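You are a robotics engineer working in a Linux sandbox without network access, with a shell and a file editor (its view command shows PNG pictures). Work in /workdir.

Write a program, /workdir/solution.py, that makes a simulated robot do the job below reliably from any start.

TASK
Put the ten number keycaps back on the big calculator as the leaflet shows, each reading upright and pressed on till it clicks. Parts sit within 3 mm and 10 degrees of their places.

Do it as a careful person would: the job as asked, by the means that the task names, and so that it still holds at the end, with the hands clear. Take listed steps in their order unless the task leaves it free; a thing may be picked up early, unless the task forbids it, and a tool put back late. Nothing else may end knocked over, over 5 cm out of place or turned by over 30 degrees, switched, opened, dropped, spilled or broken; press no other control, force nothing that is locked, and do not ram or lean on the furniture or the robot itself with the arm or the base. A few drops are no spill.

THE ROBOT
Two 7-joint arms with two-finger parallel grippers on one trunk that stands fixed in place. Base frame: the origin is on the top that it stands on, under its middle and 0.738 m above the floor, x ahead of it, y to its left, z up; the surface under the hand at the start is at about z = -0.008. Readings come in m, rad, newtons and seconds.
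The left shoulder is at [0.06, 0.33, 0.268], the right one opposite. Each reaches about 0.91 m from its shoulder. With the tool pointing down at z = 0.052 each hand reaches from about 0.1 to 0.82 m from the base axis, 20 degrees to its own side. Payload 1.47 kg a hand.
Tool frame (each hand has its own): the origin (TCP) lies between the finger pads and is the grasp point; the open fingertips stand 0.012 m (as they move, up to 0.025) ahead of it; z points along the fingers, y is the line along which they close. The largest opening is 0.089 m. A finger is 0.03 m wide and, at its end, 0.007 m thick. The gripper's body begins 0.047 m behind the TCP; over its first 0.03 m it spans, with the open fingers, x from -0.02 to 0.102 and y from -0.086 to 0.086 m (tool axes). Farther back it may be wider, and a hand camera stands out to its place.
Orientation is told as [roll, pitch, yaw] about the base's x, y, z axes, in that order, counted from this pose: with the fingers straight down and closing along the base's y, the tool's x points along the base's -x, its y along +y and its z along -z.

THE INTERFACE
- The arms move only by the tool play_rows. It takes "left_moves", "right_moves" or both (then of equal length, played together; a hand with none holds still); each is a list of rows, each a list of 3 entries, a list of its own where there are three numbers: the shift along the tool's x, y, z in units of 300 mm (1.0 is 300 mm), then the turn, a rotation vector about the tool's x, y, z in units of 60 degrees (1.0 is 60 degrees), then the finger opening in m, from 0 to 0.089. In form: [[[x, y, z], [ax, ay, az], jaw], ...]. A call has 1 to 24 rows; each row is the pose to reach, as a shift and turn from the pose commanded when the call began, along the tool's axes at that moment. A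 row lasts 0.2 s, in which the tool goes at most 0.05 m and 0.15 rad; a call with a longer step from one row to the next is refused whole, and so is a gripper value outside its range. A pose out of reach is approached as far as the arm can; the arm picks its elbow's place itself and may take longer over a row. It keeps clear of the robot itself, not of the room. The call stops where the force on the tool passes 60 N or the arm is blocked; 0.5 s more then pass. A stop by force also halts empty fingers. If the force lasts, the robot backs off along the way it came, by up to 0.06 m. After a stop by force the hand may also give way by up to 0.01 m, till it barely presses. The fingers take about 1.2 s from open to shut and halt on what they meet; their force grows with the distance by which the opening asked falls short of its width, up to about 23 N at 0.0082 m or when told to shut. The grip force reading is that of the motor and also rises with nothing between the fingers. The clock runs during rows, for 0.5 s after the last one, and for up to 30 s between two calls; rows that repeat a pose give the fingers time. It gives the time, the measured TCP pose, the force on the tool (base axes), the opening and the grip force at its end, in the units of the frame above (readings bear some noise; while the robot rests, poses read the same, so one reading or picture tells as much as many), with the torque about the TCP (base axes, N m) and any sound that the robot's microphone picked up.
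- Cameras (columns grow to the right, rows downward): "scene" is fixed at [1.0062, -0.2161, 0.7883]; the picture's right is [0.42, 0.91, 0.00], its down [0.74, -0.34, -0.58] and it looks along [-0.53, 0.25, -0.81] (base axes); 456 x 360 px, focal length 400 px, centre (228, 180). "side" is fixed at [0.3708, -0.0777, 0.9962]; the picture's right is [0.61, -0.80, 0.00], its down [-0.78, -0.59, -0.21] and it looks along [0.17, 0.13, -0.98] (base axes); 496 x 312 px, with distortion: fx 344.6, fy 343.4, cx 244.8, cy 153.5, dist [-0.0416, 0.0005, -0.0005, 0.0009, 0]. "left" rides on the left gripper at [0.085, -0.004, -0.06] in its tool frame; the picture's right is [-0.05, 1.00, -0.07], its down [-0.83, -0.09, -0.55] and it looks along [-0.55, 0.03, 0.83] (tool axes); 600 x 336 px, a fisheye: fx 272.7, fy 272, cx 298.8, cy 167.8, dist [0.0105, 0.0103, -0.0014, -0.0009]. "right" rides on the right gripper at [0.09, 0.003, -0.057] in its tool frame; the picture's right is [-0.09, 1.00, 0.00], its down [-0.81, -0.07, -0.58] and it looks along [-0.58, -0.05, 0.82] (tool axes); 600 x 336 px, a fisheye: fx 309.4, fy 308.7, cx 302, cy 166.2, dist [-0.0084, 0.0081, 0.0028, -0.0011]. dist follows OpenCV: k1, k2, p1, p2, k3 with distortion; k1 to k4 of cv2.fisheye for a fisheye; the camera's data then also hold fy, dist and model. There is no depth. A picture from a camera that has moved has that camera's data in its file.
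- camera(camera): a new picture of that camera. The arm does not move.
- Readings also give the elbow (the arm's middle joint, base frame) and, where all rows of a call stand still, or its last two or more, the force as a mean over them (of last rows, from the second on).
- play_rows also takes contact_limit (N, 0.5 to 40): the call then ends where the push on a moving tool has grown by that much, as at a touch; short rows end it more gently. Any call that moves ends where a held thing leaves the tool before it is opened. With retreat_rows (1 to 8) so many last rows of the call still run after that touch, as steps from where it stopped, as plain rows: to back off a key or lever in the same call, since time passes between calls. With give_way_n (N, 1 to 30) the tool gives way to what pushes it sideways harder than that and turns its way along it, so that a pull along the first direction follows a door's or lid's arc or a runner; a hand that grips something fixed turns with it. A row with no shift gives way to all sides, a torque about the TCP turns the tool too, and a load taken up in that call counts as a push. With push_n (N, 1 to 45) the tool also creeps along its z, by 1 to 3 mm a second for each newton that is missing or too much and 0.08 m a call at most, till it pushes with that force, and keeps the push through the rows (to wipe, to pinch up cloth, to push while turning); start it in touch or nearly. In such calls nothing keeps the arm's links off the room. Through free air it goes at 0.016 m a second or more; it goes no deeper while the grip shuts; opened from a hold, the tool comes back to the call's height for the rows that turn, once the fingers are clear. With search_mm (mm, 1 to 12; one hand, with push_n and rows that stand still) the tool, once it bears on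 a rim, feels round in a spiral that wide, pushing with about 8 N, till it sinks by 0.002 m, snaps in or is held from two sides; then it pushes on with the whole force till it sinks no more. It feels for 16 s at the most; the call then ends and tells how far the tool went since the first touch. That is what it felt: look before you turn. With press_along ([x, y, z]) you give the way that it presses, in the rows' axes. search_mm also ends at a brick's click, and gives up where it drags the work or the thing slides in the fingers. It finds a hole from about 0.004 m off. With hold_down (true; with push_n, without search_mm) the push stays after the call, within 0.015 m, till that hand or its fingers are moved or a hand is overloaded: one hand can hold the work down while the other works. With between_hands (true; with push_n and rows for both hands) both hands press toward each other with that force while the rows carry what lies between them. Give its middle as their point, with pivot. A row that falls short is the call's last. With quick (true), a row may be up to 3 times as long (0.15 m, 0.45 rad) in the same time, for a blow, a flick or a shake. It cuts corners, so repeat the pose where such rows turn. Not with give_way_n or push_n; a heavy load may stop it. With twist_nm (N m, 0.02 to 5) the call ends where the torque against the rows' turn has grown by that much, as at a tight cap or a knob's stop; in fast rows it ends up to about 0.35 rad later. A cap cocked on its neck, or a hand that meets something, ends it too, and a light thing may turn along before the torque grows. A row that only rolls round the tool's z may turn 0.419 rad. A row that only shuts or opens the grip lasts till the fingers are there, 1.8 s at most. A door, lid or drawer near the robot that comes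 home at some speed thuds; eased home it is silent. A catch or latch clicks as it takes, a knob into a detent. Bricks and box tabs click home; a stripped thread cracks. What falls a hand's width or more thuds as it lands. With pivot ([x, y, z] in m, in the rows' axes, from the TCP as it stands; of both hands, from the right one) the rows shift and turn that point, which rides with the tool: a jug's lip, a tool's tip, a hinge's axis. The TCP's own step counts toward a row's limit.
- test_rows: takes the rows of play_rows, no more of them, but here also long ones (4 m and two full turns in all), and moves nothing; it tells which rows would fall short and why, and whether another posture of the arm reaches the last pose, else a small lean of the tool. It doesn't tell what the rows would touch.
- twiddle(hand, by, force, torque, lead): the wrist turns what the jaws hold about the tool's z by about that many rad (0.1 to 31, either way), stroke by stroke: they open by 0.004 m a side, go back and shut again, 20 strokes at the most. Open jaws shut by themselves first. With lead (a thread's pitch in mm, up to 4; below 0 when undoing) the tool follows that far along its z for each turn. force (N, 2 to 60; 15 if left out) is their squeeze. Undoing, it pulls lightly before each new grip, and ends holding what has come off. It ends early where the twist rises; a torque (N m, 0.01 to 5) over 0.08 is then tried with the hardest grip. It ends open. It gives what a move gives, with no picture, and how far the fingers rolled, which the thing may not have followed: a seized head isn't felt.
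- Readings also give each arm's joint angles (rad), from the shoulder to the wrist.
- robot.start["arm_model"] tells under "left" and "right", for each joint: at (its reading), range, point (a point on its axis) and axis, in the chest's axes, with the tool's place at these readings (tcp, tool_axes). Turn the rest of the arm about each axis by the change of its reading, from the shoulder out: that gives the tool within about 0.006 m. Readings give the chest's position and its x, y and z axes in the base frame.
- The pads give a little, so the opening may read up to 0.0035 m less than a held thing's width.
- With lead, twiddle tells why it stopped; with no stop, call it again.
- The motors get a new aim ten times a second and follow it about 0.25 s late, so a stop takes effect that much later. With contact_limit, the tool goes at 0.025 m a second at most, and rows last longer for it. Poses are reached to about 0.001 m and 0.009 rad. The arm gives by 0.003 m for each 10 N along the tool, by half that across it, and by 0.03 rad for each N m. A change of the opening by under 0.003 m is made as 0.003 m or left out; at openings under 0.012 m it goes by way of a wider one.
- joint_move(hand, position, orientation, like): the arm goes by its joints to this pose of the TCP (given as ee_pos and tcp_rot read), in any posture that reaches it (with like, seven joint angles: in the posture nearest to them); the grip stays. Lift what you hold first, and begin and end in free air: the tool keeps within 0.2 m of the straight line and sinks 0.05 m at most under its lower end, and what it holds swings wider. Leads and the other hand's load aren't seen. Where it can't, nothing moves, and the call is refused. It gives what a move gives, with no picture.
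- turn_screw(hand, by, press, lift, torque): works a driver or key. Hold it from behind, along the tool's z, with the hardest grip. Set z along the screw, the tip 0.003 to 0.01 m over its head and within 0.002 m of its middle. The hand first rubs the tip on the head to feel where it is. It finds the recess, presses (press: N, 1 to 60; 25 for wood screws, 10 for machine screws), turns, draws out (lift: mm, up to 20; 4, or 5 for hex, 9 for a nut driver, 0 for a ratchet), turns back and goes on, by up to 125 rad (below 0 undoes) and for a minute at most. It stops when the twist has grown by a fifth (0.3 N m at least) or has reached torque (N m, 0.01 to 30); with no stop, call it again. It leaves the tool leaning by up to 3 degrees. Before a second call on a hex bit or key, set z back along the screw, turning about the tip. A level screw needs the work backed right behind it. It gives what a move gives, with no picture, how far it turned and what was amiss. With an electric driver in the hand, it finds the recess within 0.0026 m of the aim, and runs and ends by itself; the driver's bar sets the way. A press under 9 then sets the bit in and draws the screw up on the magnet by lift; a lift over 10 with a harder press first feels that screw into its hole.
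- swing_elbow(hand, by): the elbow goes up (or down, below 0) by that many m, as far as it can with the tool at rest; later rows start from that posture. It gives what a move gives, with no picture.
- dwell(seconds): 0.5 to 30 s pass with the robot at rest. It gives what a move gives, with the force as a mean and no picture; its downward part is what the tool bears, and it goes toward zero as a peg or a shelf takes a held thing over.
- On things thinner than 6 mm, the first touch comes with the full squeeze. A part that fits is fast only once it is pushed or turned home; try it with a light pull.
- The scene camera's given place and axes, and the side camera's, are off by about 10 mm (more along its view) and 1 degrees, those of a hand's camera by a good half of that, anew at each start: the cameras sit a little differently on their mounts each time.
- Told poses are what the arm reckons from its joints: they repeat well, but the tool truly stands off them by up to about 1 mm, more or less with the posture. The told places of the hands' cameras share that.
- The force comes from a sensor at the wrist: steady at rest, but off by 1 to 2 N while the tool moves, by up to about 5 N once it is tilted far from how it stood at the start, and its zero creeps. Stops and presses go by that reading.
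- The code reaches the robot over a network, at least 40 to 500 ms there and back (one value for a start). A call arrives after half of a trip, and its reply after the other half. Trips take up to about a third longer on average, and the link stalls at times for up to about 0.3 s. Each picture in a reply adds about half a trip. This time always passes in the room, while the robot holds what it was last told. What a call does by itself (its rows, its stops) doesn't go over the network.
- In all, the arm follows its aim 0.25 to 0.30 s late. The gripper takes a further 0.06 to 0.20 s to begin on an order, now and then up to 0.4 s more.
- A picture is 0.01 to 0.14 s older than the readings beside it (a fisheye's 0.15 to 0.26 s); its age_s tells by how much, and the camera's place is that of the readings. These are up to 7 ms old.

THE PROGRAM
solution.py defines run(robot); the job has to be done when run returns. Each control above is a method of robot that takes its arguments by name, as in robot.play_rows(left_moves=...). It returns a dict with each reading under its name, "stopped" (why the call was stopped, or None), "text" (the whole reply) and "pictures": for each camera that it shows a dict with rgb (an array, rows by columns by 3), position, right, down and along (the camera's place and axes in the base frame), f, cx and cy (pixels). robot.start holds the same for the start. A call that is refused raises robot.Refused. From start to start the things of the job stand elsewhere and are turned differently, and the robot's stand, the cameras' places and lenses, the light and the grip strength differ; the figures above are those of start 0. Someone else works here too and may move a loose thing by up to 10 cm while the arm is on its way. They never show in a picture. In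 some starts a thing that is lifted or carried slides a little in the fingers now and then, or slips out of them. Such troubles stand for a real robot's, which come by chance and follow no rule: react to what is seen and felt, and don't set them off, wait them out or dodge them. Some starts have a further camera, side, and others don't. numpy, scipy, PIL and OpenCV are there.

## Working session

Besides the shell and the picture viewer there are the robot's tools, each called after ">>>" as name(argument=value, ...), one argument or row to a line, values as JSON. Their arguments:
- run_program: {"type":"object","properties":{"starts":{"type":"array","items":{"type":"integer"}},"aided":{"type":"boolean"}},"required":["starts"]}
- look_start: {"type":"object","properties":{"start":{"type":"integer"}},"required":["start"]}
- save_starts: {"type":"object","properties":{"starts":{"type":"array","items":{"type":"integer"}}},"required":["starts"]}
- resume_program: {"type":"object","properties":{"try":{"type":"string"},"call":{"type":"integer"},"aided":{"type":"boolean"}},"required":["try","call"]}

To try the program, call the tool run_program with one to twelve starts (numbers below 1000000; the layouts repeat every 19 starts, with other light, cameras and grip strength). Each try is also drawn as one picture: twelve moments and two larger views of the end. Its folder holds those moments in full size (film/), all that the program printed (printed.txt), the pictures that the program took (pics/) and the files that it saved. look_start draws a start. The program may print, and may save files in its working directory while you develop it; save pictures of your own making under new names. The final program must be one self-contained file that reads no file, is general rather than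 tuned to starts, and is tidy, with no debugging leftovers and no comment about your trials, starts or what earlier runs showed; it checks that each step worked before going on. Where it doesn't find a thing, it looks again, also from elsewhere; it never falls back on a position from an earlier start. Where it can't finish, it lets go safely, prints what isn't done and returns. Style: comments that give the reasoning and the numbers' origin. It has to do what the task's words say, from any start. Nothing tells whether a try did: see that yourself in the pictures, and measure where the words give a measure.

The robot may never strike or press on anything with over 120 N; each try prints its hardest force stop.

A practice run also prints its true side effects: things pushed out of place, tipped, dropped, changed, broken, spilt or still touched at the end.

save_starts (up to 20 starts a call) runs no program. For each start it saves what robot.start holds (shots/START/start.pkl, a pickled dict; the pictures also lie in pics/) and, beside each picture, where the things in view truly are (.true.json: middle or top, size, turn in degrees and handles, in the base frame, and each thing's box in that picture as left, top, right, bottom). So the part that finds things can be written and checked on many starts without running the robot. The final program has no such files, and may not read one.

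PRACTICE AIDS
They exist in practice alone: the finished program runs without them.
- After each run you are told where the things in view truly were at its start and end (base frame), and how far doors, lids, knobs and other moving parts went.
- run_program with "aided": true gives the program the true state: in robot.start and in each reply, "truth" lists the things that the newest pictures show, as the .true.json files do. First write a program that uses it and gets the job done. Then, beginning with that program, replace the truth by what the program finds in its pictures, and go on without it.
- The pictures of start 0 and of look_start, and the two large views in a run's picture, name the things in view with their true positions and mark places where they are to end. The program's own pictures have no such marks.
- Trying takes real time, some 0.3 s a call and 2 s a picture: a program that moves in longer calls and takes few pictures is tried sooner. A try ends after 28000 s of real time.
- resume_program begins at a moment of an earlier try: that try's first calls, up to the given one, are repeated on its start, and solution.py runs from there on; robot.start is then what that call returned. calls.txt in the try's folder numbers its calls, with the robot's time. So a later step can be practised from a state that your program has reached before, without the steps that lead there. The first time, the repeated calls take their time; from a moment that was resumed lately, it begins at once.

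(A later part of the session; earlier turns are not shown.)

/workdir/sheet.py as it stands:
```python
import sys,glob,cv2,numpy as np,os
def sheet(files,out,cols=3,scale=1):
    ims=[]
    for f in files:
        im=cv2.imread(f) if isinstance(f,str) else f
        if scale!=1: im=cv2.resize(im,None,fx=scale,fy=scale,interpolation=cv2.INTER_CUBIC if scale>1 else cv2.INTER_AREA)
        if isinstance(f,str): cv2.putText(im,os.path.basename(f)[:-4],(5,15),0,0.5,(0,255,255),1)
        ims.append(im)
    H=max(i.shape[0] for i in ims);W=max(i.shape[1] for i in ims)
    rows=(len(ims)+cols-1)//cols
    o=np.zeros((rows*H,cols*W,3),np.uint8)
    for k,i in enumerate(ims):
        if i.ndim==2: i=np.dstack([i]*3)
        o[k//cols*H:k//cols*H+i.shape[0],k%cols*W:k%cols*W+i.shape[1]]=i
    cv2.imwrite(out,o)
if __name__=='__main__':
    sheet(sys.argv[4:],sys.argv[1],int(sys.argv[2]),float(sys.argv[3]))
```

```bash
cd /workdir && cat src/f_desk.py src/g_hands.py src/h_plan.py
```

```text
# ---------------------------------------------------------------- the desk

BOARD = pose(turn("x", LEAFLET_SLOPE))      # from the middle of the leaflet's foot
BOARD_CORNERS = apply(BOARD, block([-LEAFLET_WIDTH / 2, 0, -0.0005],
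                                   [LEAFLET_WIDTH / 2, LEAFLET_HEIGHT, 0]))


def find_leaflet(views, keypad):
    """The pose of the leaflet's stand somewhere behind the calculator, or None."""
    marks = edges_of(BOARD_CORNERS, 0.04)
    poses = [keypad @ level(x, y, 0, yaw) for x, y, yaw
             in grid(steps(0.3, 0.02), np.arange(0.08, 0.35, 0.02), steps(0.6, 0.12))]
    poses = narrow(views, marks, poses, np.array([0.002, 0.002, 0, 0, 0, 0.01]),
                   [(1, 10, 500), (15, 5, 50), (40, 3, 10), (60, 1.5, 1)])
    # One edge alone could be a panel's on the page: both sides and the foot must be seen.
    x, _, z = marks[:, 0].T
    sides = (x < x.min() + 1e-4, x > x.max() - 1e-4, z < 1e-3)
    support = [[edge_support([view], marks[side], poses, 4) for view in views] for side in sides]
    return poses[0] if np.max(support, 1).min() > 0.35 else None


class Desk:
    """What is known of the things on the table."""

    def __init__(self, arms):
        self.feet = [level(*arm.shoulder[:2], 0, 0) for arm in arms]
        self.table, self.scale = -0.005, 1.0        # until they are measured
        self.keypad = self.leaflet = None
        self.trays, self.caps, self.filled = [], [], []

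    def seat(self, digit):
        """The pose of a cap that is clicked home."""
        centre = key_centre(*PLACES[digit]) + UP * (KEY_TOP - CAP_HALF[2])
        return self.keypad @ pose(position=self.scale * centre)

    def keypad_box(self, low, high, key=(0, 0)):
        low, high = (self.scale * (key_centre(*key) + corner) for corner in (low, high))
        return box(self.keypad, low, high)

    def case_box(self, height=PLATE_TOP, margin=0.0):
        x = BODY_X + margin
        return self.keypad_box([-x, BODY_FRONT - margin, 0], [x, BODY_BACK + margin, height])

    def cap_boxes(self, without=None):
        half = CAP_HALF * self.scale
        return [box(cap.pose, -half, half) for cap in self.caps if cap is not without]

    def key_boxes(self, keys=None):
        keys = FIXED_KEYS + [PLACES[digit] for digit in self.filled] if keys is None else keys
        x, y, _ = CAP_HALF
        return [self.keypad_box([-x, -y, PLATE_TOP], [x, y, KEY_TOP], key) for key in keys]

    def display_boxes(self):
        """The display rises to 57 mm at the back; three steps cover it."""
        return [self.keypad_box([-BODY_X, DISPLAY_FRONT + y, 0], [BODY_X, BODY_BACK, z])
                for y, z in ((0, 0.036), (0.022, 0.047), (0.044, 0.058))]

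    def robot_boxes(self):
        """The arms' columns with flange, plate and plugs, and the mast's foot and bracket."""
        mast = level(*POLE, 0, 0)
        boxes = [box(mast, [-0.055, -0.055, -0.01], [0.055, 0.055, 0.08], is_round=True),
                 box(mast, [-0.09, -0.035, 0.075], [0.09, 0.035, 0.13])]
        for foot in self.feet:
            boxes += [box(foot, [-0.05, -0.05, 0], [0.05, 0.05, 0.15], is_round=True),
                      box(foot, [-0.066, -0.066, 0], [0.066, 0.066, 0.015], is_round=True),
                      box(foot, [-0.074, -0.074, -0.02], [0.074, 0.074, 0.001]),
                      box(foot, [-0.095, -0.04, 0], [0, 0.04, 0.06])]
        return boxes

    def tall_boxes(self):
        """What may hide the table from a camera.  The shoulders stand out over the columns."""
        shoulders = [box(foot, [-0.09, -0.09, 0.16], [0.09, 0.09, 0.34]) for foot in self.feet]
        return self.robot_boxes() + shoulders + self.leaflet_boxes() + self.display_boxes()

    def leaflet_boxes(self):
        x, board = LEAFLET_WIDTH / 2 + 0.005, self.leaflet @ BOARD
        return [box(board, [-x, -0.004, -0.015], [x, LEAFLET_HEIGHT + 0.005, 0.004]),
                box(self.leaflet, [-x, 0.05, 0], [x, 0.2, 0.06]),
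                box(self.leaflet, [-x, 0.11, 0], [x, 0.2, 0.15])]

    def obstacles(self, without=None):
        if self.leaflet is None:
            # Nothing on the desk is taller than the leaflet.
            return [box(pose(), [-2, -2, -1], [2, 2, 0.275])]
        boxes = [box(pose(), [-2, -2, -1], [2, 2, self.table]), self.case_box()]
        boxes += self.robot_boxes() + self.leaflet_boxes() + self.display_boxes() + self.key_boxes()
        boxes += [self.keypad_box([-STEM_HALF, -STEM_HALF, 0], [STEM_HALF, STEM_HALF, STEM_TOP], key)
                  for key in PLACES.values()]
        for T, (x, y), floor, rim in self.trays:
            boxes += [box(T, [-x, -y, -0.01], [x, y, floor])]
            for s in (1, -1):
                boxes += [box(T @ level(s * (x - RIM_HALF), 0, 0, 0), [-RIM_HALF, -y, 0], [RIM_HALF, y, rim]),
                          box(T @ level(0, s * (y - RIM_HALF), 0, 0), [-x, -RIM_HALF, 0], [x, RIM_HALF, rim])]
        return boxes + self.cap_boxes(without)

    def floor_at(self, point):
        """Height of what a cap at this point would lie on."""
        x, y, _ = apply(np.linalg.inv(self.keypad), point) / self.scale
        if abs(x) < BODY_X and BODY_FRONT < y < BODY_BACK:
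            return self.table + self.scale * np.interp(y, [DISPLAY_FRONT, BODY_BACK], [0.024, 0.057])
        for T, half, floor, _ in self.trays:
            if (np.abs(apply(np.linalg.inv(T), point)[:2]) < half).all():
                return self.table + floor
        return self.table

    def update_trays(self, views):
        """Trays are the large patches whose colour is not the table's."""
        step, rim = 0.002, 0.012
        xs = steps(0.7, step)
        points = plane(self.keypad, xs, xs, rim)
        votes = np.zeros(points.shape[:2])
        for view in views:
            hidden = view.hidden_by(self.tall_boxes() + [self.case_box(KEY_TOP, 0.002)])
            pixels = view.project(points)
            shows = read(view.valid * ~hidden, pixels, cv2.BORDER_CONSTANT) > 0.99
            # Steep views count most: in them a rim hides none of the table.
            weight = shows * unit(view.camera[:3, 3] - points)[..., 2] ** 8
            logs = np.log(read(view.rgb, pixels) + 10)
            hue = logs[..., ::2] - logs[..., 1:2]
            green = hue[(weight > 0.1) & (hue.max(-1) < -0.1)]
            if len(green):
                votes += weight * np.sign((hue - np.median(green, 0)).max(-1) - 0.28)
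        mask = cv2.morphologyEx(np.uint8(votes > 0.003), cv2.MORPH_CLOSE, disc(3))
        mask = cv2.morphologyEx(np.uint8(ndimage.binary_fill_holes(mask)), cv2.MORPH_OPEN, disc(21))
        for outline in cv2.findContours(mask, cv2.RETR_EXTERNAL, cv2.CHAIN_APPROX_NONE)[0]:
            middle, size, angle = cv2.minAreaRect(outline)
            half = np.array(size) * step / 2
            # A tray that is seen whole is about 0.26 m long and 0.88 times as wide.
            if (0.11 < half.max() < 0.15 and 0.84 < half.min() / half.max() < 0.92
                    and cv2.contourArea(outline) > 0.8 * np.prod(size)):
                T = self.keypad @ level(*(xs[0] + np.array(middle) * step), 0, np.radians(angle))
                self.trays = [tray for tray in self.trays
                              if np.linalg.norm((tray[0] - T)[:2, 3]) > 0.18]
                self.trays.append((T, half, TRAY_FLOOR * 2 * half.max(), TRAY_RIM * 2 * half.max()))

    def pale_spots(self, view):
        """Cap-sized pale spots beside the calculator that no known cap accounts for, as
        (paleness, point).  Known caps that should show but don't are forgotten."""
        step = 0.0015
        xs = steps(min(0.5, 1.3 * (view.camera[2, 3] - self.table)), step)
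        below = level(*view.camera[:2, 3], self.table + 0.013, 0)
        points = plane(below, xs, xs)
        pixels = view.project(points)
        pale = read(view.rgb, pixels).min(2)

        def unhidden(boxes):
            return read(view.valid * ~view.hidden_by(boxes), pixels, cv2.BORDER_CONSTANT) > 0.99

        # The table ends just behind the robot.
        shows = unhidden(self.tall_boxes() + [self.case_box()] + self.key_boxes())
        shows &= points[..., 0] > -0.02
        if not shows.any():
            return []
        ground = cv2.medianBlur(np.uint8(np.where(shows, pale, np.median(pale[shows]))), 41)

        def standing_out(mask):
            # Closing wipes out the digits, opening rims, gleams and other thin things.
            body = cv2.morphologyEx(cv2.morphologyEx(pale * mask, cv2.MORPH_CLOSE, disc(7)),
                                    cv2.MORPH_OPEN, disc(7)) - ground
            return body, cv2.GaussianBlur(np.float32(body / (ground + 60.0)), (0, 0), 4)

        _, contrast = standing_out(shows)
        for cap in [cap for cap in self.caps if cap.views[-1].number < view.number]:
            near = np.linalg.norm(points - cap.centre, axis=-1) < 0.018
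            if near.sum() > 250 and shows[near].all() and contrast[near].max() < 0.15:
                self.caps.remove(cap)
        body, contrast = standing_out(shows & unhidden(self.cap_boxes()))
        spots = []
        for y, x in np.argwhere((contrast == cv2.dilate(contrast, disc(15))) & (contrast > 0.25)):
            ray = view.camera[:3, 3] - points[y, x]
            lift = self.floor_at(points[y, x]) + 0.011 - points[y, x, 2]
            spots.append((body[y, x] * unit(ray)[2], points[y, x] + ray * lift / ray[2]))
        return spots

    def changed_spots(self, view, old_view, old_keypad):
        """Where the calculator looks different from how it looked from the same place before,
        the clearest first.  A cap on it has too nearly its colour to be found otherwise."""
        xs, ys = steps(BODY_X + 0.01, 0.001), np.arange(BODY_FRONT - 0.01, BODY_BACK, 0.001)
        points, old_points = (plane(scaled(T, self.scale), xs, ys, KEY_TOP)
                              for T in (self.keypad, old_keypad))
        (new, shows), (old, showed) = view.sample(points), old_view.sample(old_points)
        known = view.hidden_by(self.key_boxes([PLACES[d] for d in self.filled]) + self.cap_boxes())
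        shows &= showed & (read(np.float32(known), view.project(points)) < 0.01)
        new, old = np.sqrt(new.min(2) + 16), np.sqrt(old.min(2) + 16)
        new *= np.median(old / new)
        # What lies within the old picture's range 2 mm round is no change.
        change = np.maximum(new - cv2.dilate(old, disc(5)), cv2.erode(old, disc(5)) - new)
        share = cv2.GaussianBlur(np.float32(np.clip(change - 0.7, 0, 1) * shows), (0, 0), 6)
        peaks = np.argwhere((share == cv2.dilate(share, disc(31))) & (share > 0.05))
        return [points[y, x] for y, x in sorted(peaks, key=lambda at: -share[tuple(at)])]


# ---------------------------------------------------------------- getting about

OPEN = 0.034                # leaves 7 mm to each side of a cap, and the camera a view of it
TIP = tip_ahead(0.02)
# Hand pitches for looking, the preferred one first.  The camera leans by about 0.58 rad.
FROM_ABOVE, FROM_ASIDE = (0.58, 0.35, 0.85), (0, -0.25, 0.25, 1.0)
CLOSE, HIGH = (0.16, 0.19, 0.23, 0.28), (0.42, 0.47, 0.36, 0.53)


class Hands:
    """Moves the two arms among the things on the desk, one arm at a time."""

    def __init__(self, arms, desk):
        self.arms, self.desk = arms, desk

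    def park(self, arm):
        """Out to its own side and higher than anything on the desk."""
        poses = [pose(pointing_down(arm.mirror * yaw), [0.22, arm.mirror * y, 0.38])
                 for y in (0.68, 0.6) for yaw in (2.6, -0.5)]
        for T, q in zip(poses, arm.postures(poses)[0]):
            arm.parked = arm.parked or self.transfer(arm, T, q)

    def travel(self, arm, T, q):
        for other in self.arms:
            if other is not arm:
                self.park(other)
        return self.transfer(arm, T, q)

    def transfer(self, arm, T, q):
        """Straight up, across by the joints and straight down.  A joint move sees nothing of
        the room and may stray from the way foreseen here, so it gets a wide margin."""
        boxes = self.desk.obstacles()
        for height in (0.13, 0.2, 0.28, 0.38, 0.45):
            ends = [raised(arm.tool, height), raised(T, height)]
            (here, there), costs = arm.solve(ends, [arm.joints, q])
            if np.isinf(costs[1]) or arm.room_on_way(here, there, boxes) < 0.035:
                continue
            if not arm.is_at(ends[0]):
                arm.follow(ends[:1])
            if arm.room_on_way(arm.joints, there, boxes) > 0.03 and arm.jump(ends[1], there):
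                return arm.is_at(T) or arm.follow([T])
        return False

    def carry(self, arm, goal, q, grasp):
        """Take the held cap to the goal, or as much above it as the way needs.  The way is as
        low as it can be, so that a cap that slips out doesn't fall far."""
        points = np.vstack([hand_points(arm.opening),
                            apply(np.linalg.inv(grasp), CAP_MARKS[:, 0] * self.desk.scale)])
        start = arm.aim
        # Turning all joints evenly leads round the shoulder and keeps the wrist in its range.
        way = arm.forward(np.linspace(arm.joints, q, 61))[0]
        way[:, :3, 3] += np.linspace(start[:3, 3] - way[0, :3, 3], goal[:3, 3] - way[-1, :3, 3], 61)
        way[0], way[-1] = start, goal
        boxes = self.desk.obstacles()
        for height in np.arange(max(start[2, 3], goal[2, 3]), 0.36, 0.004):
            way[:, 2, 3] = height
            room = clearance(placed(way, points), boxes, 0.01)
            if room.min() > 0.005:
                return arm.follow(way[::6], step=0.025) and self.holds_cap(arm)
        return False

    def holds_cap(self, arm):
        # A cap is 20 mm across, 18 at its top; the pads may read up to 3.5 mm less.
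        return 0.014 < arm.opening / self.desk.scale < 0.023

    def view(self, point, pitches, distances, seen=(), arms=None):
        """A picture of the point from a side not yet seen, or None if no hand gets there."""
        boxes, options = self.desk.obstacles(), []
        choices = grid(np.arange(12) * np.pi / 6, range(len(pitches)), range(len(distances)))
        for arm in arms or self.arms:
            poses = np.array([pose(pointing_down(yaw, pitches[int(p)]), point)
                              @ pose(position=-apply(arm.mount, [0, 0, distances[int(d)]]))
                              for yaw, p, d in choices])
            rays = (poses @ arm.mount)[:, :3, 3] - point
            q, cost = arm.postures(poses)
            cost += choices[:, 1:] @ [1.5, 1] + arm.parked + 0.1 * np.abs(q - arm.joints).max(1)
            for view in seen:
                cost += 6 * np.exp(5 * (unit(rays) @ unit(view.camera[:3, 3] - point) - 1))
            if self.desk.leaflet is not None:
                sight = point + np.linspace(0.15, 1, 24)[:, None] * rays[:, None]
                cost[clearance(sight, boxes, 0.01) < 0.005] += 8
            cost[self.room_from_above(poses, arm.opening, boxes) < 0.015] = np.inf
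            options += [(cost[i] + 2 * rank, arm, poses[i], q[i])
                        for rank, i in enumerate(np.argsort(cost)[:16:4])]
        for cost, arm, T, q in sorted(options, key=lambda option: option[0]):
            if np.isfinite(cost) and self.travel(arm, T, q):
                return arm.look()
        return None

    @staticmethod
    def room_from_above(poses, opening, boxes):
        """The hand's least gap at each pose and on the way straight down to it."""
        points = placed(poses, hand_points(opening))
        return np.min([clearance(points + UP * up, boxes, 0.02) for up in (0, 0.03, 0.06)], axis=0)


# ---------------------------------------------------------------- choosing a grasp

# `grasp` is the tool's pose in the cap's axes and `goal` its pose when it lets go.  `kind`
# names similar plans, so that those that went wrong are not chosen again at once.
Plan = namedtuple("Plan", "cost kind arm grasp opening q_pick goal q_goal to_stem")

# The fingers must reach the cap's upright skirt, 5.4 mm under its top, or it creeps out.  If
# they reach over 10.8 mm down, their steps land on the neighbouring keys.
GRASP_DEPTH = 0.009
HOVER = np.array([0, 0, -0.04, 0, 0, 0])
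CAP_INSIDE = grid(*[np.linspace(-0.93, 0.93, 9) * half for half in CAP_HALF])


def grasp_of(side, pitch, slide, reach):
    """Closing across the cap's y (even sides) or x, leaning by the pitch, with the fingers
    slid along their width and their tips `reach` past the cap's middle."""
    return pose(pointing_down(side * np.pi / 2, pitch)) @ pose(position=(slide, 0, reach - TIP))


def tightness(room):
    """The cost of a gap; things are located to about a millimetre."""
    return np.where(room < -0.0005, np.inf, 6 * np.exp(-np.maximum(room, -0.001) / 0.0012))


def rate_grasps(desk, cap, grasps):
    """For each grasp the cost of its hold and of the room it has, and the opening to use."""
    inside = placed(np.linalg.inv(grasps), CAP_INSIDE * desk.scale)
    covered = (np.abs(inside[..., 0]) < 0.014) & (inside[..., 2] < TIP)
    skirt = covered[:, CAP_INSIDE[:, 2] < SKIRT - CAP_HALF[2]].mean(1)
    hold = np.where(covered.mean(1) < 0.2, np.inf, 7 * np.exp(-skirt / 0.12))
    boxes, poses = desk.obstacles(without=cap), cap.pose @ grasps

    def room(opening, backs):
        fingers = np.vstack([finger_points(opening, side) - [0, 0, back]
                             for side in (1, -1) for back in backs])
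        return clearance(placed(poses, fingers[fingers[:, 2] > -0.02]), boxes, 0.008)

    width = 2 * CAP_HALF[0] * desk.scale
    openings = np.array([OPEN, width + 0.007, width + 0.003])
    shut = room(width, [0])
    costs = np.array([tightness(np.minimum(shut, room(opening, [0, 0.007, 0.016]))) + extra
                      for opening, extra in zip(openings, (0, 0.3, 2.5))])
    return hold + costs.min(0), openings[costs.argmin(0)]


def rate_poses(desk, arm, poses):
    """Postures for hovering over these tool poses, and the cost of that and of going down."""
    hovers = np.array([nudged(T, HOVER) for T in poses])
    q, cost = arm.postures(hovers)
    cost = np.maximum(cost, arm.solve(poses, q)[1])
    body = np.concatenate([placed(poses, BODY_POINTS)]
                          + [placed(hovers, BODY_POINTS) + UP * up for up in (0, 0.04)], 1)
    return q, cost + tightness(clearance(body, desk.obstacles(), 0.03) / 4 - 0.001)


def plans_to_stem(desk, arms, cap):
    """Ways to take an upright cap straight to its stem."""
    reach = GRASP_DEPTH - CAP_HALF[2]
    choices = grid(range(4), steps(0.006, 0.003))
    grasps = np.array([grasp_of(side, 0, slide, reach) for side, slide in choices])
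    costs, openings = rate_grasps(desk, cap, grasps)
    goals = desk.seat(cap.digit) @ grasps
    column, row = PLACES[cap.digit]
    for arm in arms:
        q_pick, pick_costs = rate_poses(desk, arm, cap.pose @ grasps)
        q_goal, goal_costs = rate_poses(desk, arm, goals)
        for i, (side, slide) in enumerate(choices):
            # The fingers had better go down beside other caps than beside working keys.
            beside = [(column + k, row) if side % 2 else (column, row + k) for k in (1, -1)]
            cost = (costs[i] + pick_costs[i] + goal_costs[i] + (slide / 0.005) ** 2
                    + 0.8 * any(key in FIXED_KEYS for key in beside)
                    + 0.2 * np.abs(q_goal[i] - q_pick[i]).max())
            yield Plan(cost, (arm.side, side), arm, grasps[i], openings[i], q_pick[i], goals[i],
                       q_goal[i], True)


def free_spot(desk, arms, cap):
    """A point nearby with flat floor all round it, in easy reach and far from tall things."""
    points = cap.centre + grid(steps(0.3, 0.012), steps(0.3, 0.012), [0])
    points[:, 2] = [desk.floor_at(point) for point in points]
    ring = np.array([(r * np.cos(a), r * np.sin(a), 0.002) for r, a
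                     in grid(np.arange(0.002, 0.04, 0.004), np.arange(10) * np.pi / 5)])
    cost = 10 * np.linalg.norm(points - cap.centre, axis=1)
    cost += 20 * (clearance(points[:, None] + ring, desk.obstacles(without=cap), 0.001) < 0)
    cost += 20 * (points[:, 2] > desk.table + 0.01)
    tall = desk.robot_boxes() + desk.leaflet_boxes()
    cost -= 30 * clearance(points[:, None] + UP * 0.06, tall, 0.13)
    out = np.array([np.linalg.norm((points - arm.shoulder)[:, :2], axis=1) for arm in arms])
    cost += 40 * np.maximum(0, np.abs(out.min(0) - 0.43) - 0.2)
    # Bare table is only sure to be there close to the things that stand on it.
    from_things = np.minimum(np.linalg.norm(points - cap.centre, axis=1),
                             np.linalg.norm(points - desk.keypad[:3, 3], axis=1) - 0.12)
    cost += (points[:, 2] == desk.table) * np.where(from_things < 0.07, 1, 20)
    return points[cost.argmin()]


def plans_to_floor(desk, arms, cap):
    """Ways to lay a cap down in the open, face up or at least nearer to it.  The hand leans
    one way to take it and another way to lay it down, which turns it by the difference."""
    notch = np.pi / 12
    choices = grid(range(4), np.arange(-11, 13), steps(0.016, 0.004),
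                   [-0.005, -0.0025, 0, 0.002, 0.004, 0.007])
    grasps = np.array([grasp_of(side, notch * lean, *shift) for side, lean, *shift in choices])
    from_above = (cap.pose @ grasps)[:, 2, 2] < -0.45
    choices, grasps = choices[from_above], grasps[from_above]
    costs, openings = rate_grasps(desk, cap, grasps)
    costs += 30 * np.abs(choices[:, 2])
    corners = placed(np.linalg.inv(grasps), CAP_CORNERS * desk.scale)
    fingers = finger_points(0.02, 1)

    # For each tilt at which the cap may be let go, in notches, the cost of the work then left.
    # It topples onto its bottom from up to 56 degrees, and onto a side from 34 either way.
    left_to_do = {0: 4, 1: 5, 2: 6.5, 3: 8.5, 5: 12, 6: 11, 7: 12, 8: 14, 12: 18}
    spot, yaws = free_spot(desk, arms, cap), np.arange(12) * np.pi / 6
    if np.linalg.norm((spot - cap.centre)[:2]) < 0.03 and not cap.is_upright:
        # It lies in the open already, so only turning it over is of any use.
        tilt = np.arccos(np.clip(cap.pose[2, 2], -1, 1)) / notch
        left_to_do = {end: cost for end, cost in left_to_do.items() if end < max(1, tilt - 2.5)}
    best = {}
    for lean in range(-4, 5):
        up = pointing_down(0, notch * lean)[2]
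        # A finger's corner may reach the floor first; the cap then drops the rest.
        drop = np.maximum(0, (corners @ up).min(1) - (fingers @ up).min())
        for i in np.flatnonzero(np.isfinite(costs) & (drop < 0.008)):
            end = abs((lean - choices[i, 1] + 12) % 24 - 12)
            cost = costs[i] + 500 * drop[i] + left_to_do.get(end, np.inf)
            key = (*choices[i, :2], lean)
            if cost < best.get(key, (np.inf,))[0]:
                best[key] = (cost, i, lean, (corners[i] @ up).min() - drop[i])
    if not best:
        return
    for arm in arms:
        layings = {lean: rate_poses(desk, arm, [level(*spot + UP * 0.012, yaw)
                                                @ grasp_of(0, notch * lean, 0, 0) for yaw in yaws])
                   for lean in range(-4, 5)}
        picks = rate_poses(desk, arm, [cap.pose @ grasps[entry[1]] for entry in best.values()])
        for (cost, i, lean, lowest), q_pick, pick_cost in zip(best.values(), *picks):
            q_goal, goal_costs = layings[lean]
            goal_costs = goal_costs + 0.4 * np.abs(q_goal - q_pick).max(1)
            k = goal_costs.argmin()
            R = pointing_down(yaws[k], notch * lean)
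            goal = pose(R, spot - np.r_[(R @ corners[i].mean(0))[:2], lowest])
            leaning = 2 + (cap.pose @ grasps[i])[2, 2] + R[2, 2]
            yield Plan(cost + pick_cost + goal_costs[k] + 2 * leaning,
                       (arm.side, *choices[i, :2]), arm, grasps[i], openings[i], q_pick, goal,
                       q_goal[k], False)


def choose_plan(desk, arms, cap, failures):
    def price(plan):
        return plan.cost + 3 * failures[plan.kind] + 0.7 * failures[plan.arm.side, plan.to_stem]

    plans = []
    if cap.is_upright and cap.digit is not None:
        plans += plans_to_stem(desk, arms, cap)
    if min(map(price, plans), default=np.inf) > 4.5:
        plans += plans_to_floor(desk, arms, cap)
    return min((plan for plan in plans if np.isfinite(plan.cost)), key=price, default=None)
```

```bash
cd /workdir && cat src/i_job.py src/z_log.py
```

```text
# ---------------------------------------------------------------- the job

class Job:
    def __init__(self, robot):
        self.link = Link(robot)
        self.arms = [Arm(self.link, side) for side in ("left", "right")]
        self.desk = Desk(self.arms)
        self.hands = Hands(self.arms, self.desk)
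        self.keypad_lost = False
        self.high_views = []        # the latest views of the desk from high up
        self.references = []        # views of the calculator as it was, with its pose then

    # ------------------------------------------------------------ finding things

    def map_desk(self):
        """Find the calculator and the leaflet from a safe height, then calibrate the cameras."""
        desk, views = self.desk, self.high_views
        for arm in self.arms:
            arm.jaw = OPEN
            arm.follow([raised(arm.tool, 0.38)])
        first_views = [View(picture) for picture in self.link.robot.start["pictures"].values()]
        matches = [match_keypad(view, level(0.42, 0, desk.table, 0), 0.45, steps(np.pi, 0.1), 0.004)
                   for view in first_views]
        matches.sort(key=lambda match: -match[0])
        views.append(self.find_keypad([T[:3, 3] for _, T in matches]))
        for x in (0, -0.2, 0.2, -0.1, 0.1):
            view = self.hands.view(apply(desk.keypad, [x, 0.15, 0]), FROM_ABOVE, (0.53, 0.47))
            views += [view] if view else []
            desk.leaflet = find_leaflet(first_views + views, desk.keypad)
            if desk.leaflet is not None:
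                break
        else:
            raise Failed("the leaflet was not found, so the hands can't go down safely")
        desk.scale = np.mean([self.calibrate_camera(arm) for arm in self.arms])
        better = find_leaflet(views, desk.keypad)
        desk.leaflet = desk.leaflet if better is None else better
        desk.update_trays(views)

    def find_keypad(self, points):
        """Look down on the likely points, then all over the table.  Returns the view."""
        desk = self.desk
        for point in [*points, *grid([0.3, 0.55], [0, 0.3, -0.3], [desk.table])]:
            for _ in range(2):
                view = self.hands.view(point, FROM_ABOVE, (0.46, 0.5))
                if not view:
                    break
                _, T = match_keypad(view, level(*point, 0), 0.25, steps(np.pi, 0.1), 0.004,
                                    filled=desk.filled)
                score, T = match_keypad(view, T, 0.015, steps(0.06, 0.02), 0.003,
                                        1 + steps(0.09, 0.03), desk.filled)
                point = T[:3, 3]
                # The keypad scores about 0.8 from above, other things up to 0.45.
                if score > 0.58:
                    desk.keypad = level(*point, yaw_of(T))
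                    return view
        raise Failed("the calculator was not found")

    def calibrate_camera(self, arm):
        """Views that differ in side, distance and aim tell the camera's error from the
        keypad's pose.  Returns the keypad's scale."""
        desk, views = self.desk, []
        shots = [(FROM_ABOVE, 0.4, 0, 0.04), (FROM_ABOVE, 0.22, 0, -0.02),
                 (FROM_ASIDE, 0.18, 0.03, -0.02), (FROM_ASIDE, 0.18, -0.03, -0.02),
                 (FROM_ASIDE, 0.18, 0, -0.02), (FROM_ASIDE, 0.3, 0, -0.02)]
        for _ in range(2):
            for pitches, distance, x, y in shots:
                seen = views[-2:] if pitches is FROM_ASIDE else []
                view = self.hands.view(apply(desk.keypad, [x, y, KEY_TOP]), pitches,
                                       (distance, distance + 0.04), seen, [arm])
                views += [view] if view else []
            if len(views) > 3:
                keypad, scale, share = calibrate(arm, views, desk.keypad, 0.01)
                if share > 0.6:
                    desk.keypad, desk.scale, desk.table = keypad, scale, keypad[2, 3]
                if share > 0.6 and self.feel_height(arm):
                    keypad[2, 3] = desk.table = arm.table
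                    desk.keypad, desk.scale, _ = calibrate(arm, views, keypad, 1e-5)
                    if self.track_keypad(arm.look()):
                        self.high_views.append(views[0])
                        self.references = ([(views[1], desk.keypad)] + self.references
                                           + [(views[0], desk.keypad)])
                        return desk.scale
            views = []
            self.find_keypad([desk.keypad[:3, 3]])
        raise Failed(f"the {arm.side} camera could not be calibrated on the keypad")

    def go_over(self, digit, arms):
        """Bring the handiest of the arms over a digit's place, pointing down."""
        desk = self.desk
        poses = [desk.seat(digit) @ grasp_of(side, 0, 0, -0.005) for side in range(4)]
        options = [(cost + arm.parked, arm, T, q) for arm in arms
                   for T, q, cost in zip(poses, *rate_poses(desk, arm, poses))]
        for cost, arm, T, q in sorted(options, key=lambda option: option[0]):
            if np.isfinite(cost) and self.hands.travel(arm, nudged(T, HOVER), q):
                return arm
        raise Failed("the keypad is out of reach")

    def touch_place(self, arm, digit, height):
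        """With the shut fingertips, feel for something at about this height over the table at
        a digit's place.  Returns how much higher it is, or None if nothing is there."""
        desk = self.desk
        goal = apply(desk.keypad, desk.scale * (key_centre(*PLACES[digit]) + UP * height))
        goal[2] += tip_ahead(0)
        arm.set_jaw(0)
        if arm.follow([pose(arm.aim[:3, :3], goal + UP * 0.008)], contact_limit=4):
            if not arm.touch(-UP * 0.013):
                return None
        return arm.tool[2, 3] - goal[2]

    def feel_height(self, arm):
        """Pictures leave heights in doubt by 1 to 2 mm, so touch the middle stem."""
        hover = self.go_over(5, [arm]).aim
        higher = self.touch_place(arm, 5, STEM_TOP)
        arm.follow([hover], step=0.015)
        arm.set_jaw(OPEN)
        if higher is None or abs(higher) > 0.004:
            return False
        arm.table = self.desk.keypad[2, 3] + higher
        return True

    def track_keypad(self, view):
        """Fit the keypad to one view.  Seen from the hand that is about to work on it, this
        also cancels that arm's own error.  False if it isn't where it was."""
        desk = self.desk
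        before = level(*desk.keypad[:2, 3], view.arm.table, yaw_of(desk.keypad))

        def moved(x):
            return before @ level(x[0], x[1], 0, x[2])

        step, share = fit_edges([view], keypad_marks(desk.filled),
                                lambda x: scaled(moved(x), desk.scale), np.zeros(3),
                                [0.004, 0.004, 0.05], (6, 4, 2, 2),
                                desk.key_boxes() + desk.display_boxes())
        self.keypad_lost = share < 0.6
        if not self.keypad_lost:
            desk.keypad = moved(step)
        return not self.keypad_lost

    def refind_keypad(self):
        desk = self.desk
        self.track_keypad(self.find_keypad([desk.keypad[:3, 3]]))
        view = self.hands.view(desk.keypad[:3, 3], FROM_ABOVE, (0.25, 0.3))
        if not view or not self.track_keypad(view):
            raise Failed("the calculator has moved and was not found again")
        return view

    def caps_missing(self):
        return len(self.desk.caps) + len(self.desk.filled) < len(PLACES)

    def take_stock(self, near=()):
        """Look round, first near the given points, until all ten caps are accounted for."""
        desk, visited = self.desk, []
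        around = [(-0.27, 0), (0.27, 0), (0, 0), (-0.3, -0.2), (0.3, -0.2), (0, -0.2),
                  (-0.45, 0.15), (0.45, 0.15)]
        places = [*near, *(tray[0][:3, 3] for tray in desk.trays),
                  *(apply(desk.keypad, [x, y, 0]) for x, y in around)]
        for x, y, _ in places:
            place = np.array([max(x, 0.15), y, desk.table])
            if self.caps_missing() and clearance(place[None], [desk.case_box()]) < 0.02:
                self.search_calculator()
            if not self.caps_missing():
                return
            view = self.hands.view(place, FROM_ABOVE, HIGH)
            if not view:
                continue
            self.high_views = self.high_views[-5:] + [view]
            desk.update_trays(self.high_views)
            misses = 0
            while misses < 3:
                spots = [(paleness, point) for paleness, point in desk.pale_spots(view)
                         if np.linalg.norm(point - place) < 0.28 and paleness > 45
                         and all(np.linalg.norm(point - old) > 0.007 for old in visited)]
                if not spots or not self.caps_missing():
                    break
                visited.append(max(spots, key=lambda spot: spot[0])[1])
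                misses += not self.inspect_spot(visited[-1])

    def search_calculator(self):
        """Look for a cap that has fallen onto the calculator."""
        desk = self.desk
        for old_view, old_keypad in self.references:
            arm, T = old_view.arm, desk.keypad @ np.linalg.inv(old_keypad) @ old_view.tool
            if not self.hands.travel(arm, T, arm.postures([T])[0][0]):
                continue
            view = arm.look()
            if not self.track_keypad(view):
                self.refind_keypad()
                continue
            for point in desk.changed_spots(view, old_view, old_keypad)[:2]:
                point[2] = desk.floor_at(point) + 0.009
                if self.identify(point, self.hands.view(point, FROM_ABOVE, CLOSE) or view):
                    return

    def inspect_spot(self, point):
        """Look closely at a pale spot, or at the nearest one if it has been moved meanwhile."""
        for _ in range(2):
            view = self.hands.view(point, FROM_ABOVE, CLOSE)
            spots = [spot for _, spot in self.desk.pale_spots(view)] if view else []
            away = [np.linalg.norm(spot - point) for spot in spots]
            if min(away, default=1) > 0.12:
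                break
            point = spots[np.argmin(away)]
            if min(away) < 0.03:
                return self.identify(point, view)
        return None

    def identify(self, point, view_from_above):
        """Work out what lies at the point and how, and note it if it is a loose cap."""
        desk, views = self.desk, [view_from_above]
        flat = level(*point[:2], desk.floor_at(point) + CAP_HALF[2] * desk.scale, 0)
        cap = find_face_up(views[0], flat, desk.scale, 0.01, set(PLACES) - set(desk.filled))

        def look_from_aside():
            view = self.hands.view(point, FROM_ASIDE, CLOSE, views)
            views.extend([view] if view else [])

        # The second view tells where along the first one's line of sight the cap is.
        look_from_aside()
        ray = unit(views[0].camera[:3, 3] - cap.centre)
        poses = [shifted(cap.pose, ray * up) for up in np.arange(-0.006, 0.018, 0.001)]
        support = edge_support(views, CAP_MARKS, scaled(np.array(poses), desk.scale))
        cap = Cap(poses[support.argmax()], desk.scale, views).refined(FREE)
        solid = desk.key_boxes() + [desk.case_box()] + desk.cap_boxes()
        if not (cap.is_upright and cap.scores.max() > 0.88 and cap.support > 0.5):
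            look_from_aside()
            look_from_aside()
            cap = max(Cap(cap.pose, desk.scale, views).refined(FREE),
                      find_any_pose(views, point, desk.scale, solid),
                      key=lambda cap: cap.merit + 100 * clearance(cap.centre[None], solid, 0.003))
        # True fits have a support of about 0.65.
        if cap.support < 0.42 or (cap.is_upright and cap.digit is None):
            return None
        if cap.digit in desk.filled or clearance(cap.centre[None], solid) < 0.003:
            return None
        if cap.is_upright:
            cap.pose = level(*cap.centre, yaw_of(cap.pose))
        desk.caps = [old for old in desk.caps if old.digit is None or old.digit != cap.digit]
        desk.caps.append(cap)
        return cap

    def forget(self, cap):
        self.desk.caps = [other for other in self.desk.caps if other is not cap]

    # ------------------------------------------------------------ handling a cap

    def pick(self, cap, plan):
        """Check from right above that the cap is still there, and close the fingers on it."""
        desk, arm = self.desk, plan.arm
        view = arm.look()
        seen = Cap(cap.pose, desk.scale, [view]).refined(SLIDING if cap.is_upright else SHIFTING)
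        moved = difference(cap.pose, seen.pose)
        if seen.support < 0.33 or np.linalg.norm(moved[:3]) > 0.003 or abs(moved[5]) > 0.1:
            return False
        grip = seen.pose @ plan.grasp
        ahead = grip[:3, 2]
        arm.jaw = plan.opening
        depth = TIP - apply(np.linalg.inv(plan.grasp), CAP_CORNERS * desk.scale)[:, 2].min()
        if not arm.follow([shifted(grip, -ahead * (depth + 0.003))], contact_limit=6):
            return False
        # Where there is room, the floor beside the cap tells its height better than pictures.
        floor = desk.floor_at(cap.centre)
        low = pose(grip[:3, :3], [*grip[:2, 3], floor + TIP + 0.002])
        room = clearance(apply(low, hand_points(plan.opening)), desk.obstacles(without=cap))
        tips_up = 2 * CAP_HALF[2] * desk.scale - depth
        if plan.to_stem and abs(grip[2, 3] - TIP - tips_up - floor) < 0.002 and room > 0.001:
            arm.touch(ahead * (depth + tips_up + 0.007))
            height = arm.tool[2, 3] - tip_ahead(plan.opening) + tips_up + TIP
            if abs(height - grip[2, 3]) > 0.003:
                return False
            grip[2, 3] = height
        arm.follow([grip], step=0.003, contact_limit=4)
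        if np.linalg.norm((arm.tool - grip)[:3, 3]) > 0.002:
            return False
        arm.set_jaw(0)
        return self.hands.holds_cap(arm)

    def let_go(self, arm, opening):
        """Open just as far as there is room, and back off along the fingers."""
        arm.set_jaw(opening)
        arm.follow([nudged(arm.aim, HOVER)], step=0.01)
        arm.set_jaw(OPEN)

    def lay_down(self, arm, goal, q, grasp, opening=OPEN):
        if not self.hands.carry(arm, shifted(goal, UP * 0.006), q, grasp):
            return False
        if arm.follow([shifted(goal, UP * 0.004)], contact_limit=4):
            arm.touch(-UP * 0.008)
        self.let_go(arm, opening)
        return True

    def put_on_stem(self, digit, plan):
        """Slide the held cap onto its stem and let go.  False if it is not on."""
        desk, arm = self.desk, plan.arm
        if not self.hands.carry(arm, shifted(plan.goal, UP * 0.02), plan.q_goal, plan.grasp):
            return False
        # Cap and stems are measured in one picture, so the camera's error drops out.
        view = arm.look()
        held = find_held(view, plan.grasp, digit, desk.scale)
        if not self.track_keypad(view) or held is None:
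            return False
        seat = desk.seat(digit) @ held
        on_stem = CLICK_TRAVEL + SOCKET_DEPTH

        def height():
            return arm.tool[2, 3] - seat[2, 3]

        # The socket's mouth catches the stem from 2 mm off; beyond that, try to either side.
        for aside in (0, 0.003, -0.003):
            above = shifted(seat, aside * seat[:3, 0] + UP * (on_stem + 0.004))
            if not arm.follow([above], contact_limit=5) or not self.hands.holds_cap(arm):
                break
            # It stops 1.5 mm short of the loose seat: the fingers stay high between the keys.
            rest = arm.force
            if arm.touch(-UP * (0.004 + SOCKET_DEPTH - 0.0015), 6):
                arm.push_down(0.002, 10, rest, lambda: height() < on_stem - 0.0035)
            if not self.hands.holds_cap(arm):
                break
            if height() < on_stem - 0.0025:
                self.let_go(arm, arm.opening + 0.0025)
                return True
            arm.follow([above], step=0.006)
        arm.shift(UP * 0.01)
        return False

    def press(self, arm, digit):
        """See from above that the cap sits on its stem, and push it home with the fingertips."""
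        desk, hover, view = self.desk, arm.aim, arm.look()
        if not self.track_keypad(view):
            return False
        loose = shifted(desk.seat(digit), UP * CLICK_TRAVEL)
        if not self.sits_on_stem(Cap(loose, desk.scale, [view]).refined(SINKING), digit):
            return False
        rest = arm.force
        higher = self.touch_place(arm, digit, KEY_TOP)
        if higher is not None and higher < SOCKET_DEPTH - 0.0005:
            # A push fit takes up to 42 N; the robot stops itself at 60.
            arm.push_down(0.003, 48, rest, self.has_clicked)
        arm.follow([hover], step=0.015)
        arm.jaw = OPEN
        return self.has_clicked()

    def has_clicked(self):
        return "snap" in str(self.link.heard)

    def sits_on_stem(self, cap, digit):
        off = np.abs(difference(self.desk.seat(digit), cap.pose))
        return cap.digit == digit and (off < [0.002, 0.002, 0.005, 0.15, 0.15, 0.15]).all()

    def fit(self, digit):
        """Get one cap clicked on, whatever happens to it on the way.  True if it is."""
        desk, failures, last_seen = self.desk, Counter(), []
        self.link.heard.clear()
        for _ in range(12):
            if self.keypad_lost:
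                self.refind_keypad()
            self.take_stock(last_seen)
            # A cap whose digit is hidden has to be turned over to be read.
            caps = [cap for cap in desk.caps if cap.digit in (digit, None)]
            if not caps:
                return False
            cap = max(caps, key=lambda cap: cap.scores[digit])
            last_seen = [cap.centre]
            if self.sits_on_stem(cap, digit):
                self.forget(cap)
                if self.press(self.go_over(digit, self.arms), digit):
                    return True
                continue
            plan = choose_plan(desk, self.arms, cap, failures)
            if plan is None:
                self.forget(cap)
                continue
            arm = plan.arm
            failures.update([plan.kind, (arm.side, plan.to_stem)])
            if not self.hands.travel(arm, nudged(cap.pose @ plan.grasp, HOVER), plan.q_pick):
                continue
            picked = self.pick(cap, plan)
            self.forget(cap)
            origin = arm.tool, arm.joints
            if not picked:
                self.let_go(arm, plan.opening)
                continue
            if plan.to_stem:
                if self.put_on_stem(digit, plan) and self.press(arm, digit):
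                    return True
            else:
                self.lay_down(arm, plan.goal, plan.q_goal, plan.grasp)
            if arm.jaw == 0 and self.hands.holds_cap(arm):
                self.lay_down(arm, *origin, plan.grasp, plan.opening)
            last_seen = [apply(arm.tool, [0, 0, TIP]) * [1, 1, 0]]
            if arm.jaw == 0:
                self.let_go(arm, OPEN)
        return False

    def do(self):
        self.map_desk()
        for digit in PLACES:
            if self.fit(digit):
                self.desk.filled.append(digit)
            else:
                print(f"Not done: the {digit} is not on.")


def run(robot):
    job = Job(robot)
    try:
        job.do()
    except Failed as error:
        print(f"Not done: {error}.")
    for arm in job.arms:
        job.hands.park(arm)


# ======== development logging (not part of the final program)
import pickle, time, functools, traceback
np.set_printoptions(precision=3, suppress=True, linewidth=200)
_DIG = [4, 9, 1, 6, 0, 7, 2, 5, 8, 3]
_L = dict(views=[], lines=[], depth=0, calls=0, job=None, truth=None, events=[])
def _say(*a):
    j = _L['job']
    _L['lines'].append(f"[{_L['calls']:4d} {j.link.readings['time_s']:6.0f}s v{len(_L['views']):3d}] " + '  ' * _L['depth'] + ' '.join(map(str, a)))
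def _f(x):
    if isinstance(x, Cap): return f"Cap({x.digit} {x.scores.max():.2f} sup{x.support:.2f} at{(x.centre*1000).round(1)} tilt{np.degrees(np.arccos(np.clip(x.pose[2,2],-1,1))):.0f} yaw{np.degrees(yaw_of(x.pose)):.0f})"
    if isinstance(x, Plan): return f"Plan({x.cost:.1f} {x.kind[0]} {[int(k) for k in x.kind[1:]]} stem={x.to_stem} open{x.opening*1000:.0f} in-tool{(np.linalg.inv(x.grasp)[:3,3]*1000).round(1)} goal{(x.goal[:3,3]*1000).round()} lean{np.degrees(np.arcsin(x.goal[2,0])):.0f} q7 {x.q_pick[6]:.1f}>{x.q_goal[6]:.1f})"
    if isinstance(x, Arm): return x.side
    if isinstance(x, View): return 'view'
    if isinstance(x, np.ndarray) and x.shape == (4, 4): return f"T{(x[:3,3]*1000).round(1)}y{np.degrees(yaw_of(x)):.1f}"
    if isinstance(x, (list, tuple)): return '(' + ','.join(map(_f, x[:4])) + ')'
    if isinstance(x, (float, np.floating)): return f"{x:.4f}"
    if isinstance(x, (np.ndarray,)): return str(x.round(4)) if x.size < 8 else 'arr'
    if isinstance(x, (int, bool, np.bool_, str, type(None))): return str(x)
    return ''
def _wrap(owner, name, args=True, extra=None):
    f = owner[name] if isinstance(owner, dict) else getattr(owner, name)
    @functools.wraps(f)
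    def g(*a, **k):
        _L['depth'] += 1; t = time.time()
        try: r = f(*a, **k)
        finally: _L['depth'] -= 1
        _say(name, ' '.join(map(_f, a)) if args else '', '->', _f(r), extra(a, r) if extra else '')
        _L['events'].append((name, r if isinstance(r, (bool, np.bool_)) else r is not None))
        return r
    if isinstance(owner, dict): owner[name] = g
    else: setattr(owner, name, g)
def _state(arm): return f"{_f(arm.tool)} F{arm.force.round(1)} w{arm.opening*1000:.1f}"
def _near_truth(p):
    c = [t for t in _L['truth'] or [] if 'number' in t['name']]
    return min(c, key=lambda t: np.linalg.norm(t['centre'] - p)) if c else None
def _looked(a, v):
    arm = a[0]
    _L['views'].append(dict(v.lens, rgb=cv2.imencode('.png', v.lens['rgb'])[1], tool=arm.tool, side=arm.side, opening=arm.opening, q=arm.joints, truth=_L['truth'], call=_L['calls'], keypad=_L['job'].desk.keypad, filled=list(_L['job'].desk.filled), caps=[(c.pose, c.digit) for c in _L['job'].desk.caps]))
    t = _near_truth(apply(arm.tool, [0, 0, .025])); s = _state(arm)
    if t and np.linalg.norm(t['centre'] - apply(arm.tool, [0, 0, .025])) < .06: s += f" true in-tool {(apply(np.linalg.inv(arm.tool), t['centre'])*1000).round(1)} tilt{t['tilt']}"
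    return s
class _Robot:
    def __init__(s, r): s.r = r; s.start = r.start; s.Refused = r.Refused
    def __getattr__(s, n):
        def g(**k):
            try: r = getattr(s.r, n)(**k)
            except s.r.Refused as e:
                _say('REFUSED', n, e, k.get('hand'), np.round(k.get('position', 0), 3), np.round(k.get('like', 0), 2)); _L['events'].append(('refused', False)); raise
            _L['calls'] += 1
            if n == 'camera': _L['truth'] = r.get('truth')
            if r.get('heard'): _say('HEARD', r['heard'])
            if r.get('stopped') and 'as much as was asked' not in r['stopped']: _say('STOPPED', r['stopped']); _L['events'].append(('stop:' + r['stopped'][:50], False))
            for q in r:
                if 'out of reach' in q: _say('REACH', q[:12], str(r[q])[:140]); _L['events'].append(('reach', False))
            if n == 'play_rows' and _L.get('press'):
                _say('   ', _state(_L['press']))
            return r
        return g
_run, _init, _press = run, Job.__init__, Arm.push_down
def _i(s, robot): _init(s, robot); _L['job'] = s
def _p(arm, *a):
    _L['press'] = arm
    try: return _press(arm, *a)
    finally: _L['press'] = None
Job.__init__, Arm.push_down = _i, _p
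for _n in [n for n in vars(Job) if not n.startswith('_') and n not in ('forget', 'has_clicked', 'track_keypad', 'caps_missing') and callable(getattr(Job, n))]: _wrap(Job, _n)
_wrap(Job, 'track_keypad', extra=lambda a, r: _f(a[0].desk.keypad) + ' share %.2f' % _L['share'])
_fe = fit_edges
def fit_edges(*a, **k):
    r = _fe(*a, **k); _L['share'] = r[1]; return r
_wrap(Hands, 'carry', False, lambda a, r: _state(a[1]))
_wrap(Hands, 'transfer', False, lambda a, r: a[1].side + ' ' + _f(a[2]) + str(a[1].joints.round(1)))
_wrap(Arm, 'look', extra=_looked)
for _n in ('touch', 'set_jaw'): _wrap(Arm, _n, extra=lambda a, r: _state(a[0]))
for _n in ('find_leaflet', 'calibrate', 'choose_plan', 'find_any_pose', 'find_face_up', 'find_held'): _wrap(globals(), _n, False)
for _n in ('changed_spots',): _wrap(Desk, _n, False)
CHAOS = 0.6
_carry, _dropped, _rng = Hands.carry, set(), np.random.default_rng()
def _chaos_carry(s, arm, goal, q, grasp):
    ok = _carry(s, arm, goal, q, grasp); n = len(s.desk.filled)
    if CHAOS and ok and n not in _dropped and clearance(goal[None, :3, 3] * [1, 1, 0], [s.desk.case_box()]) < 0.01:
        _dropped.add(n)
        if _rng.random() < CHAOS:
            off = _rng.normal(0, 0.02, 2) * (_rng.random() < 0.7)
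            arm.follow([shifted(arm.aim, [0, 0, 0.012 * off.any()]), shifted(arm.aim, [*off, 0.012 * off.any()])], contact_limit=4)
            arm.set_jaw(0.03); arm.shift(UP * 0.02); arm.set_jaw(0); _say('CHAOS drop', off); _L['events'].append(('chaos', False))
            return False
    return ok
Hands.carry = _chaos_carry
_identify = Job.identify
def _id(s, point, v):
    c = _identify(s, point, v); loose = [t for t in _L['truth'] or [] if 'number' in t['name'] and all(np.linalg.norm(s.desk.seat(d)[:3, 3] - t['centre']) > 0.003 for d in s.desk.filled)]
    if loose:
        t = min(loose, key=lambda t: np.linalg.norm(t['centre'] - point)); bad = c is not None and (np.linalg.norm(c.centre - t['centre']) > 0.0025 or abs(np.degrees(np.arccos(np.clip(c.pose[2, 2], -1, 1))) - t['tilt']) > 10)
        _say('TRUE', np.array(t['centre']) * 1000, 'tilt', t['tilt'], 'yaw', t['yaw'], 'point off', ((point - t['centre']) * 1000).round(), 'WRONG' if bad else '')
        if bad: _L['events'].append(('wrong pose', False))
    return c
Job.identify = _id
def run(robot):
    t = time.time()
    try: _run(_Robot(robot))
    finally:
        j = _L['job']; d = j.desk
        open('trace.txt', 'w').write('\n'.join(_L['lines']) + '\n')
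        pickle.dump(dict(start=robot.start, log=_L['views'], err={a.side: a.camera_error for a in j.arms}, desk=dict(vars(d), caps=[])), open('log.pkl', 'wb'))
        print('filled', d.filled, 'real', round(time.time() - t), 'pics', len(_L['views']), 'fails', dict(Counter(n for n, r in _L['events'] if not r and n not in ('touch', 'set_jaw', 'take_stock', 'let_go', 'do', 'sits_on_stem', 'map_desk', 'search_calculator'))), 'laid', sum(n == 'lay_down' for n, r in _L['events']))
```

```bash
cd /workdir && ls runs | tail -14; R=$(ls runs | grep '^018' | grep -E '_4$|start4$|s4$' ); echo $R; cat show.py; cat dev.py | head -60
```

```text
015_start2
016_start1
017_start0
017_start12
017_start15
017_start7
017_start8
017_start9
018_start10
018_start11
018_start15
018_start3
018_start4
018_start6
018_start4
from dev import *
d,arms,vs=load2(sys.argv[1]); ims=[]
for k in map(int,sys.argv[2:]):
    im=bgr(vs[k-1].rgb); cv2.putText(im,str(k),(5,20),0,.7,(0,255,255),2); ims.append(im)
if len(ims)%2: ims.append(ims[0]*0)
cv2.imwrite('v/a.png',np.vstack([np.hstack(ims[k:k+2]) for k in range(0,len(ims),2)]))
import glob,pickle,types,time,sys
exec(compile(''.join(open(f).read() for f in sorted(glob.glob('/workdir/src/[a-y]_*.py'))),'/workdir/all.py','exec'))
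open('/workdir/all.py','w').write(''.join(open(f).read() for f in sorted(glob.glob('/workdir/src/[a-y]_*.py'))))
from sheet import sheet
np.set_printoptions(precision=3,suppress=True,linewidth=170)
DATA=sorted(glob.glob('/workdir/runs/01[34]_*/log.pkl'))
DIG=[4,9,1,6,0,7,2,5,8,3]
def load(f):
    d=pickle.load(open(f,'rb')); arms={s:types.SimpleNamespace(camera_error=np.zeros(6),side=s) for s in ('left','right')}
    vs=[]
    for p in d['log']:
        a=arms[p['side']]; a.tool=p['tool']; a.opening=p['opening']; v=View(p,a); v.tag=p['tag']; vs.append(v)
    return d['start'],arms,vs
def true_keypad(truth):
    c=[t for t in truth if 'big desk' in t['name']][0]; s=(c['size'][0]+c['size'][1])/(.171+.206)
    return level(*c['centre'][:2],c['foot_top_z'][0],np.radians(c['yaw']))@pose(position=(0,-.0248*s,0)),s
def bgr(x): return np.ascontiguousarray(np.clip(x,0,255).astype(np.uint8)[...,::-1])
def overlay(v,marks,T,k=3,crop=None):
    im=cv2.resize(bgr(v.rgb),None,fx=k,fy=k,interpolation=cv2.INTER_CUBIC)
    px,n,sh,sd=(a[0] for a in seen_edges(v,marks,[T]))
    for p,s in zip(px[sh],sd[sh]): cv2.circle(im,tuple(np.int32(((p+.5)*k-.5).round())),1,(0,0,255) if s else (255,0,255),-1)
    if crop: im=cv2.getRectSubPix(im,(crop*k,crop*k),tuple(np.round(px.mean(0)*k).astype(float)))
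    return im

def load2(run):
    d=pickle.load(open(f'/workdir/runs/{run}/log.pkl','rb'))
    arms={s:types.SimpleNamespace(camera_error=d['err'][s],side=s) for s in ('left','right')}
    vs=[]
    for p in d['log']:
        a=arms[p['side']]; a.tool=p['tool']; a.opening=p['opening']; p['rgb']=cv2.imdecode(p['rgb'],1); v=View(p,a); v.p=p; vs.append(v)
    return d,arms,vs
```

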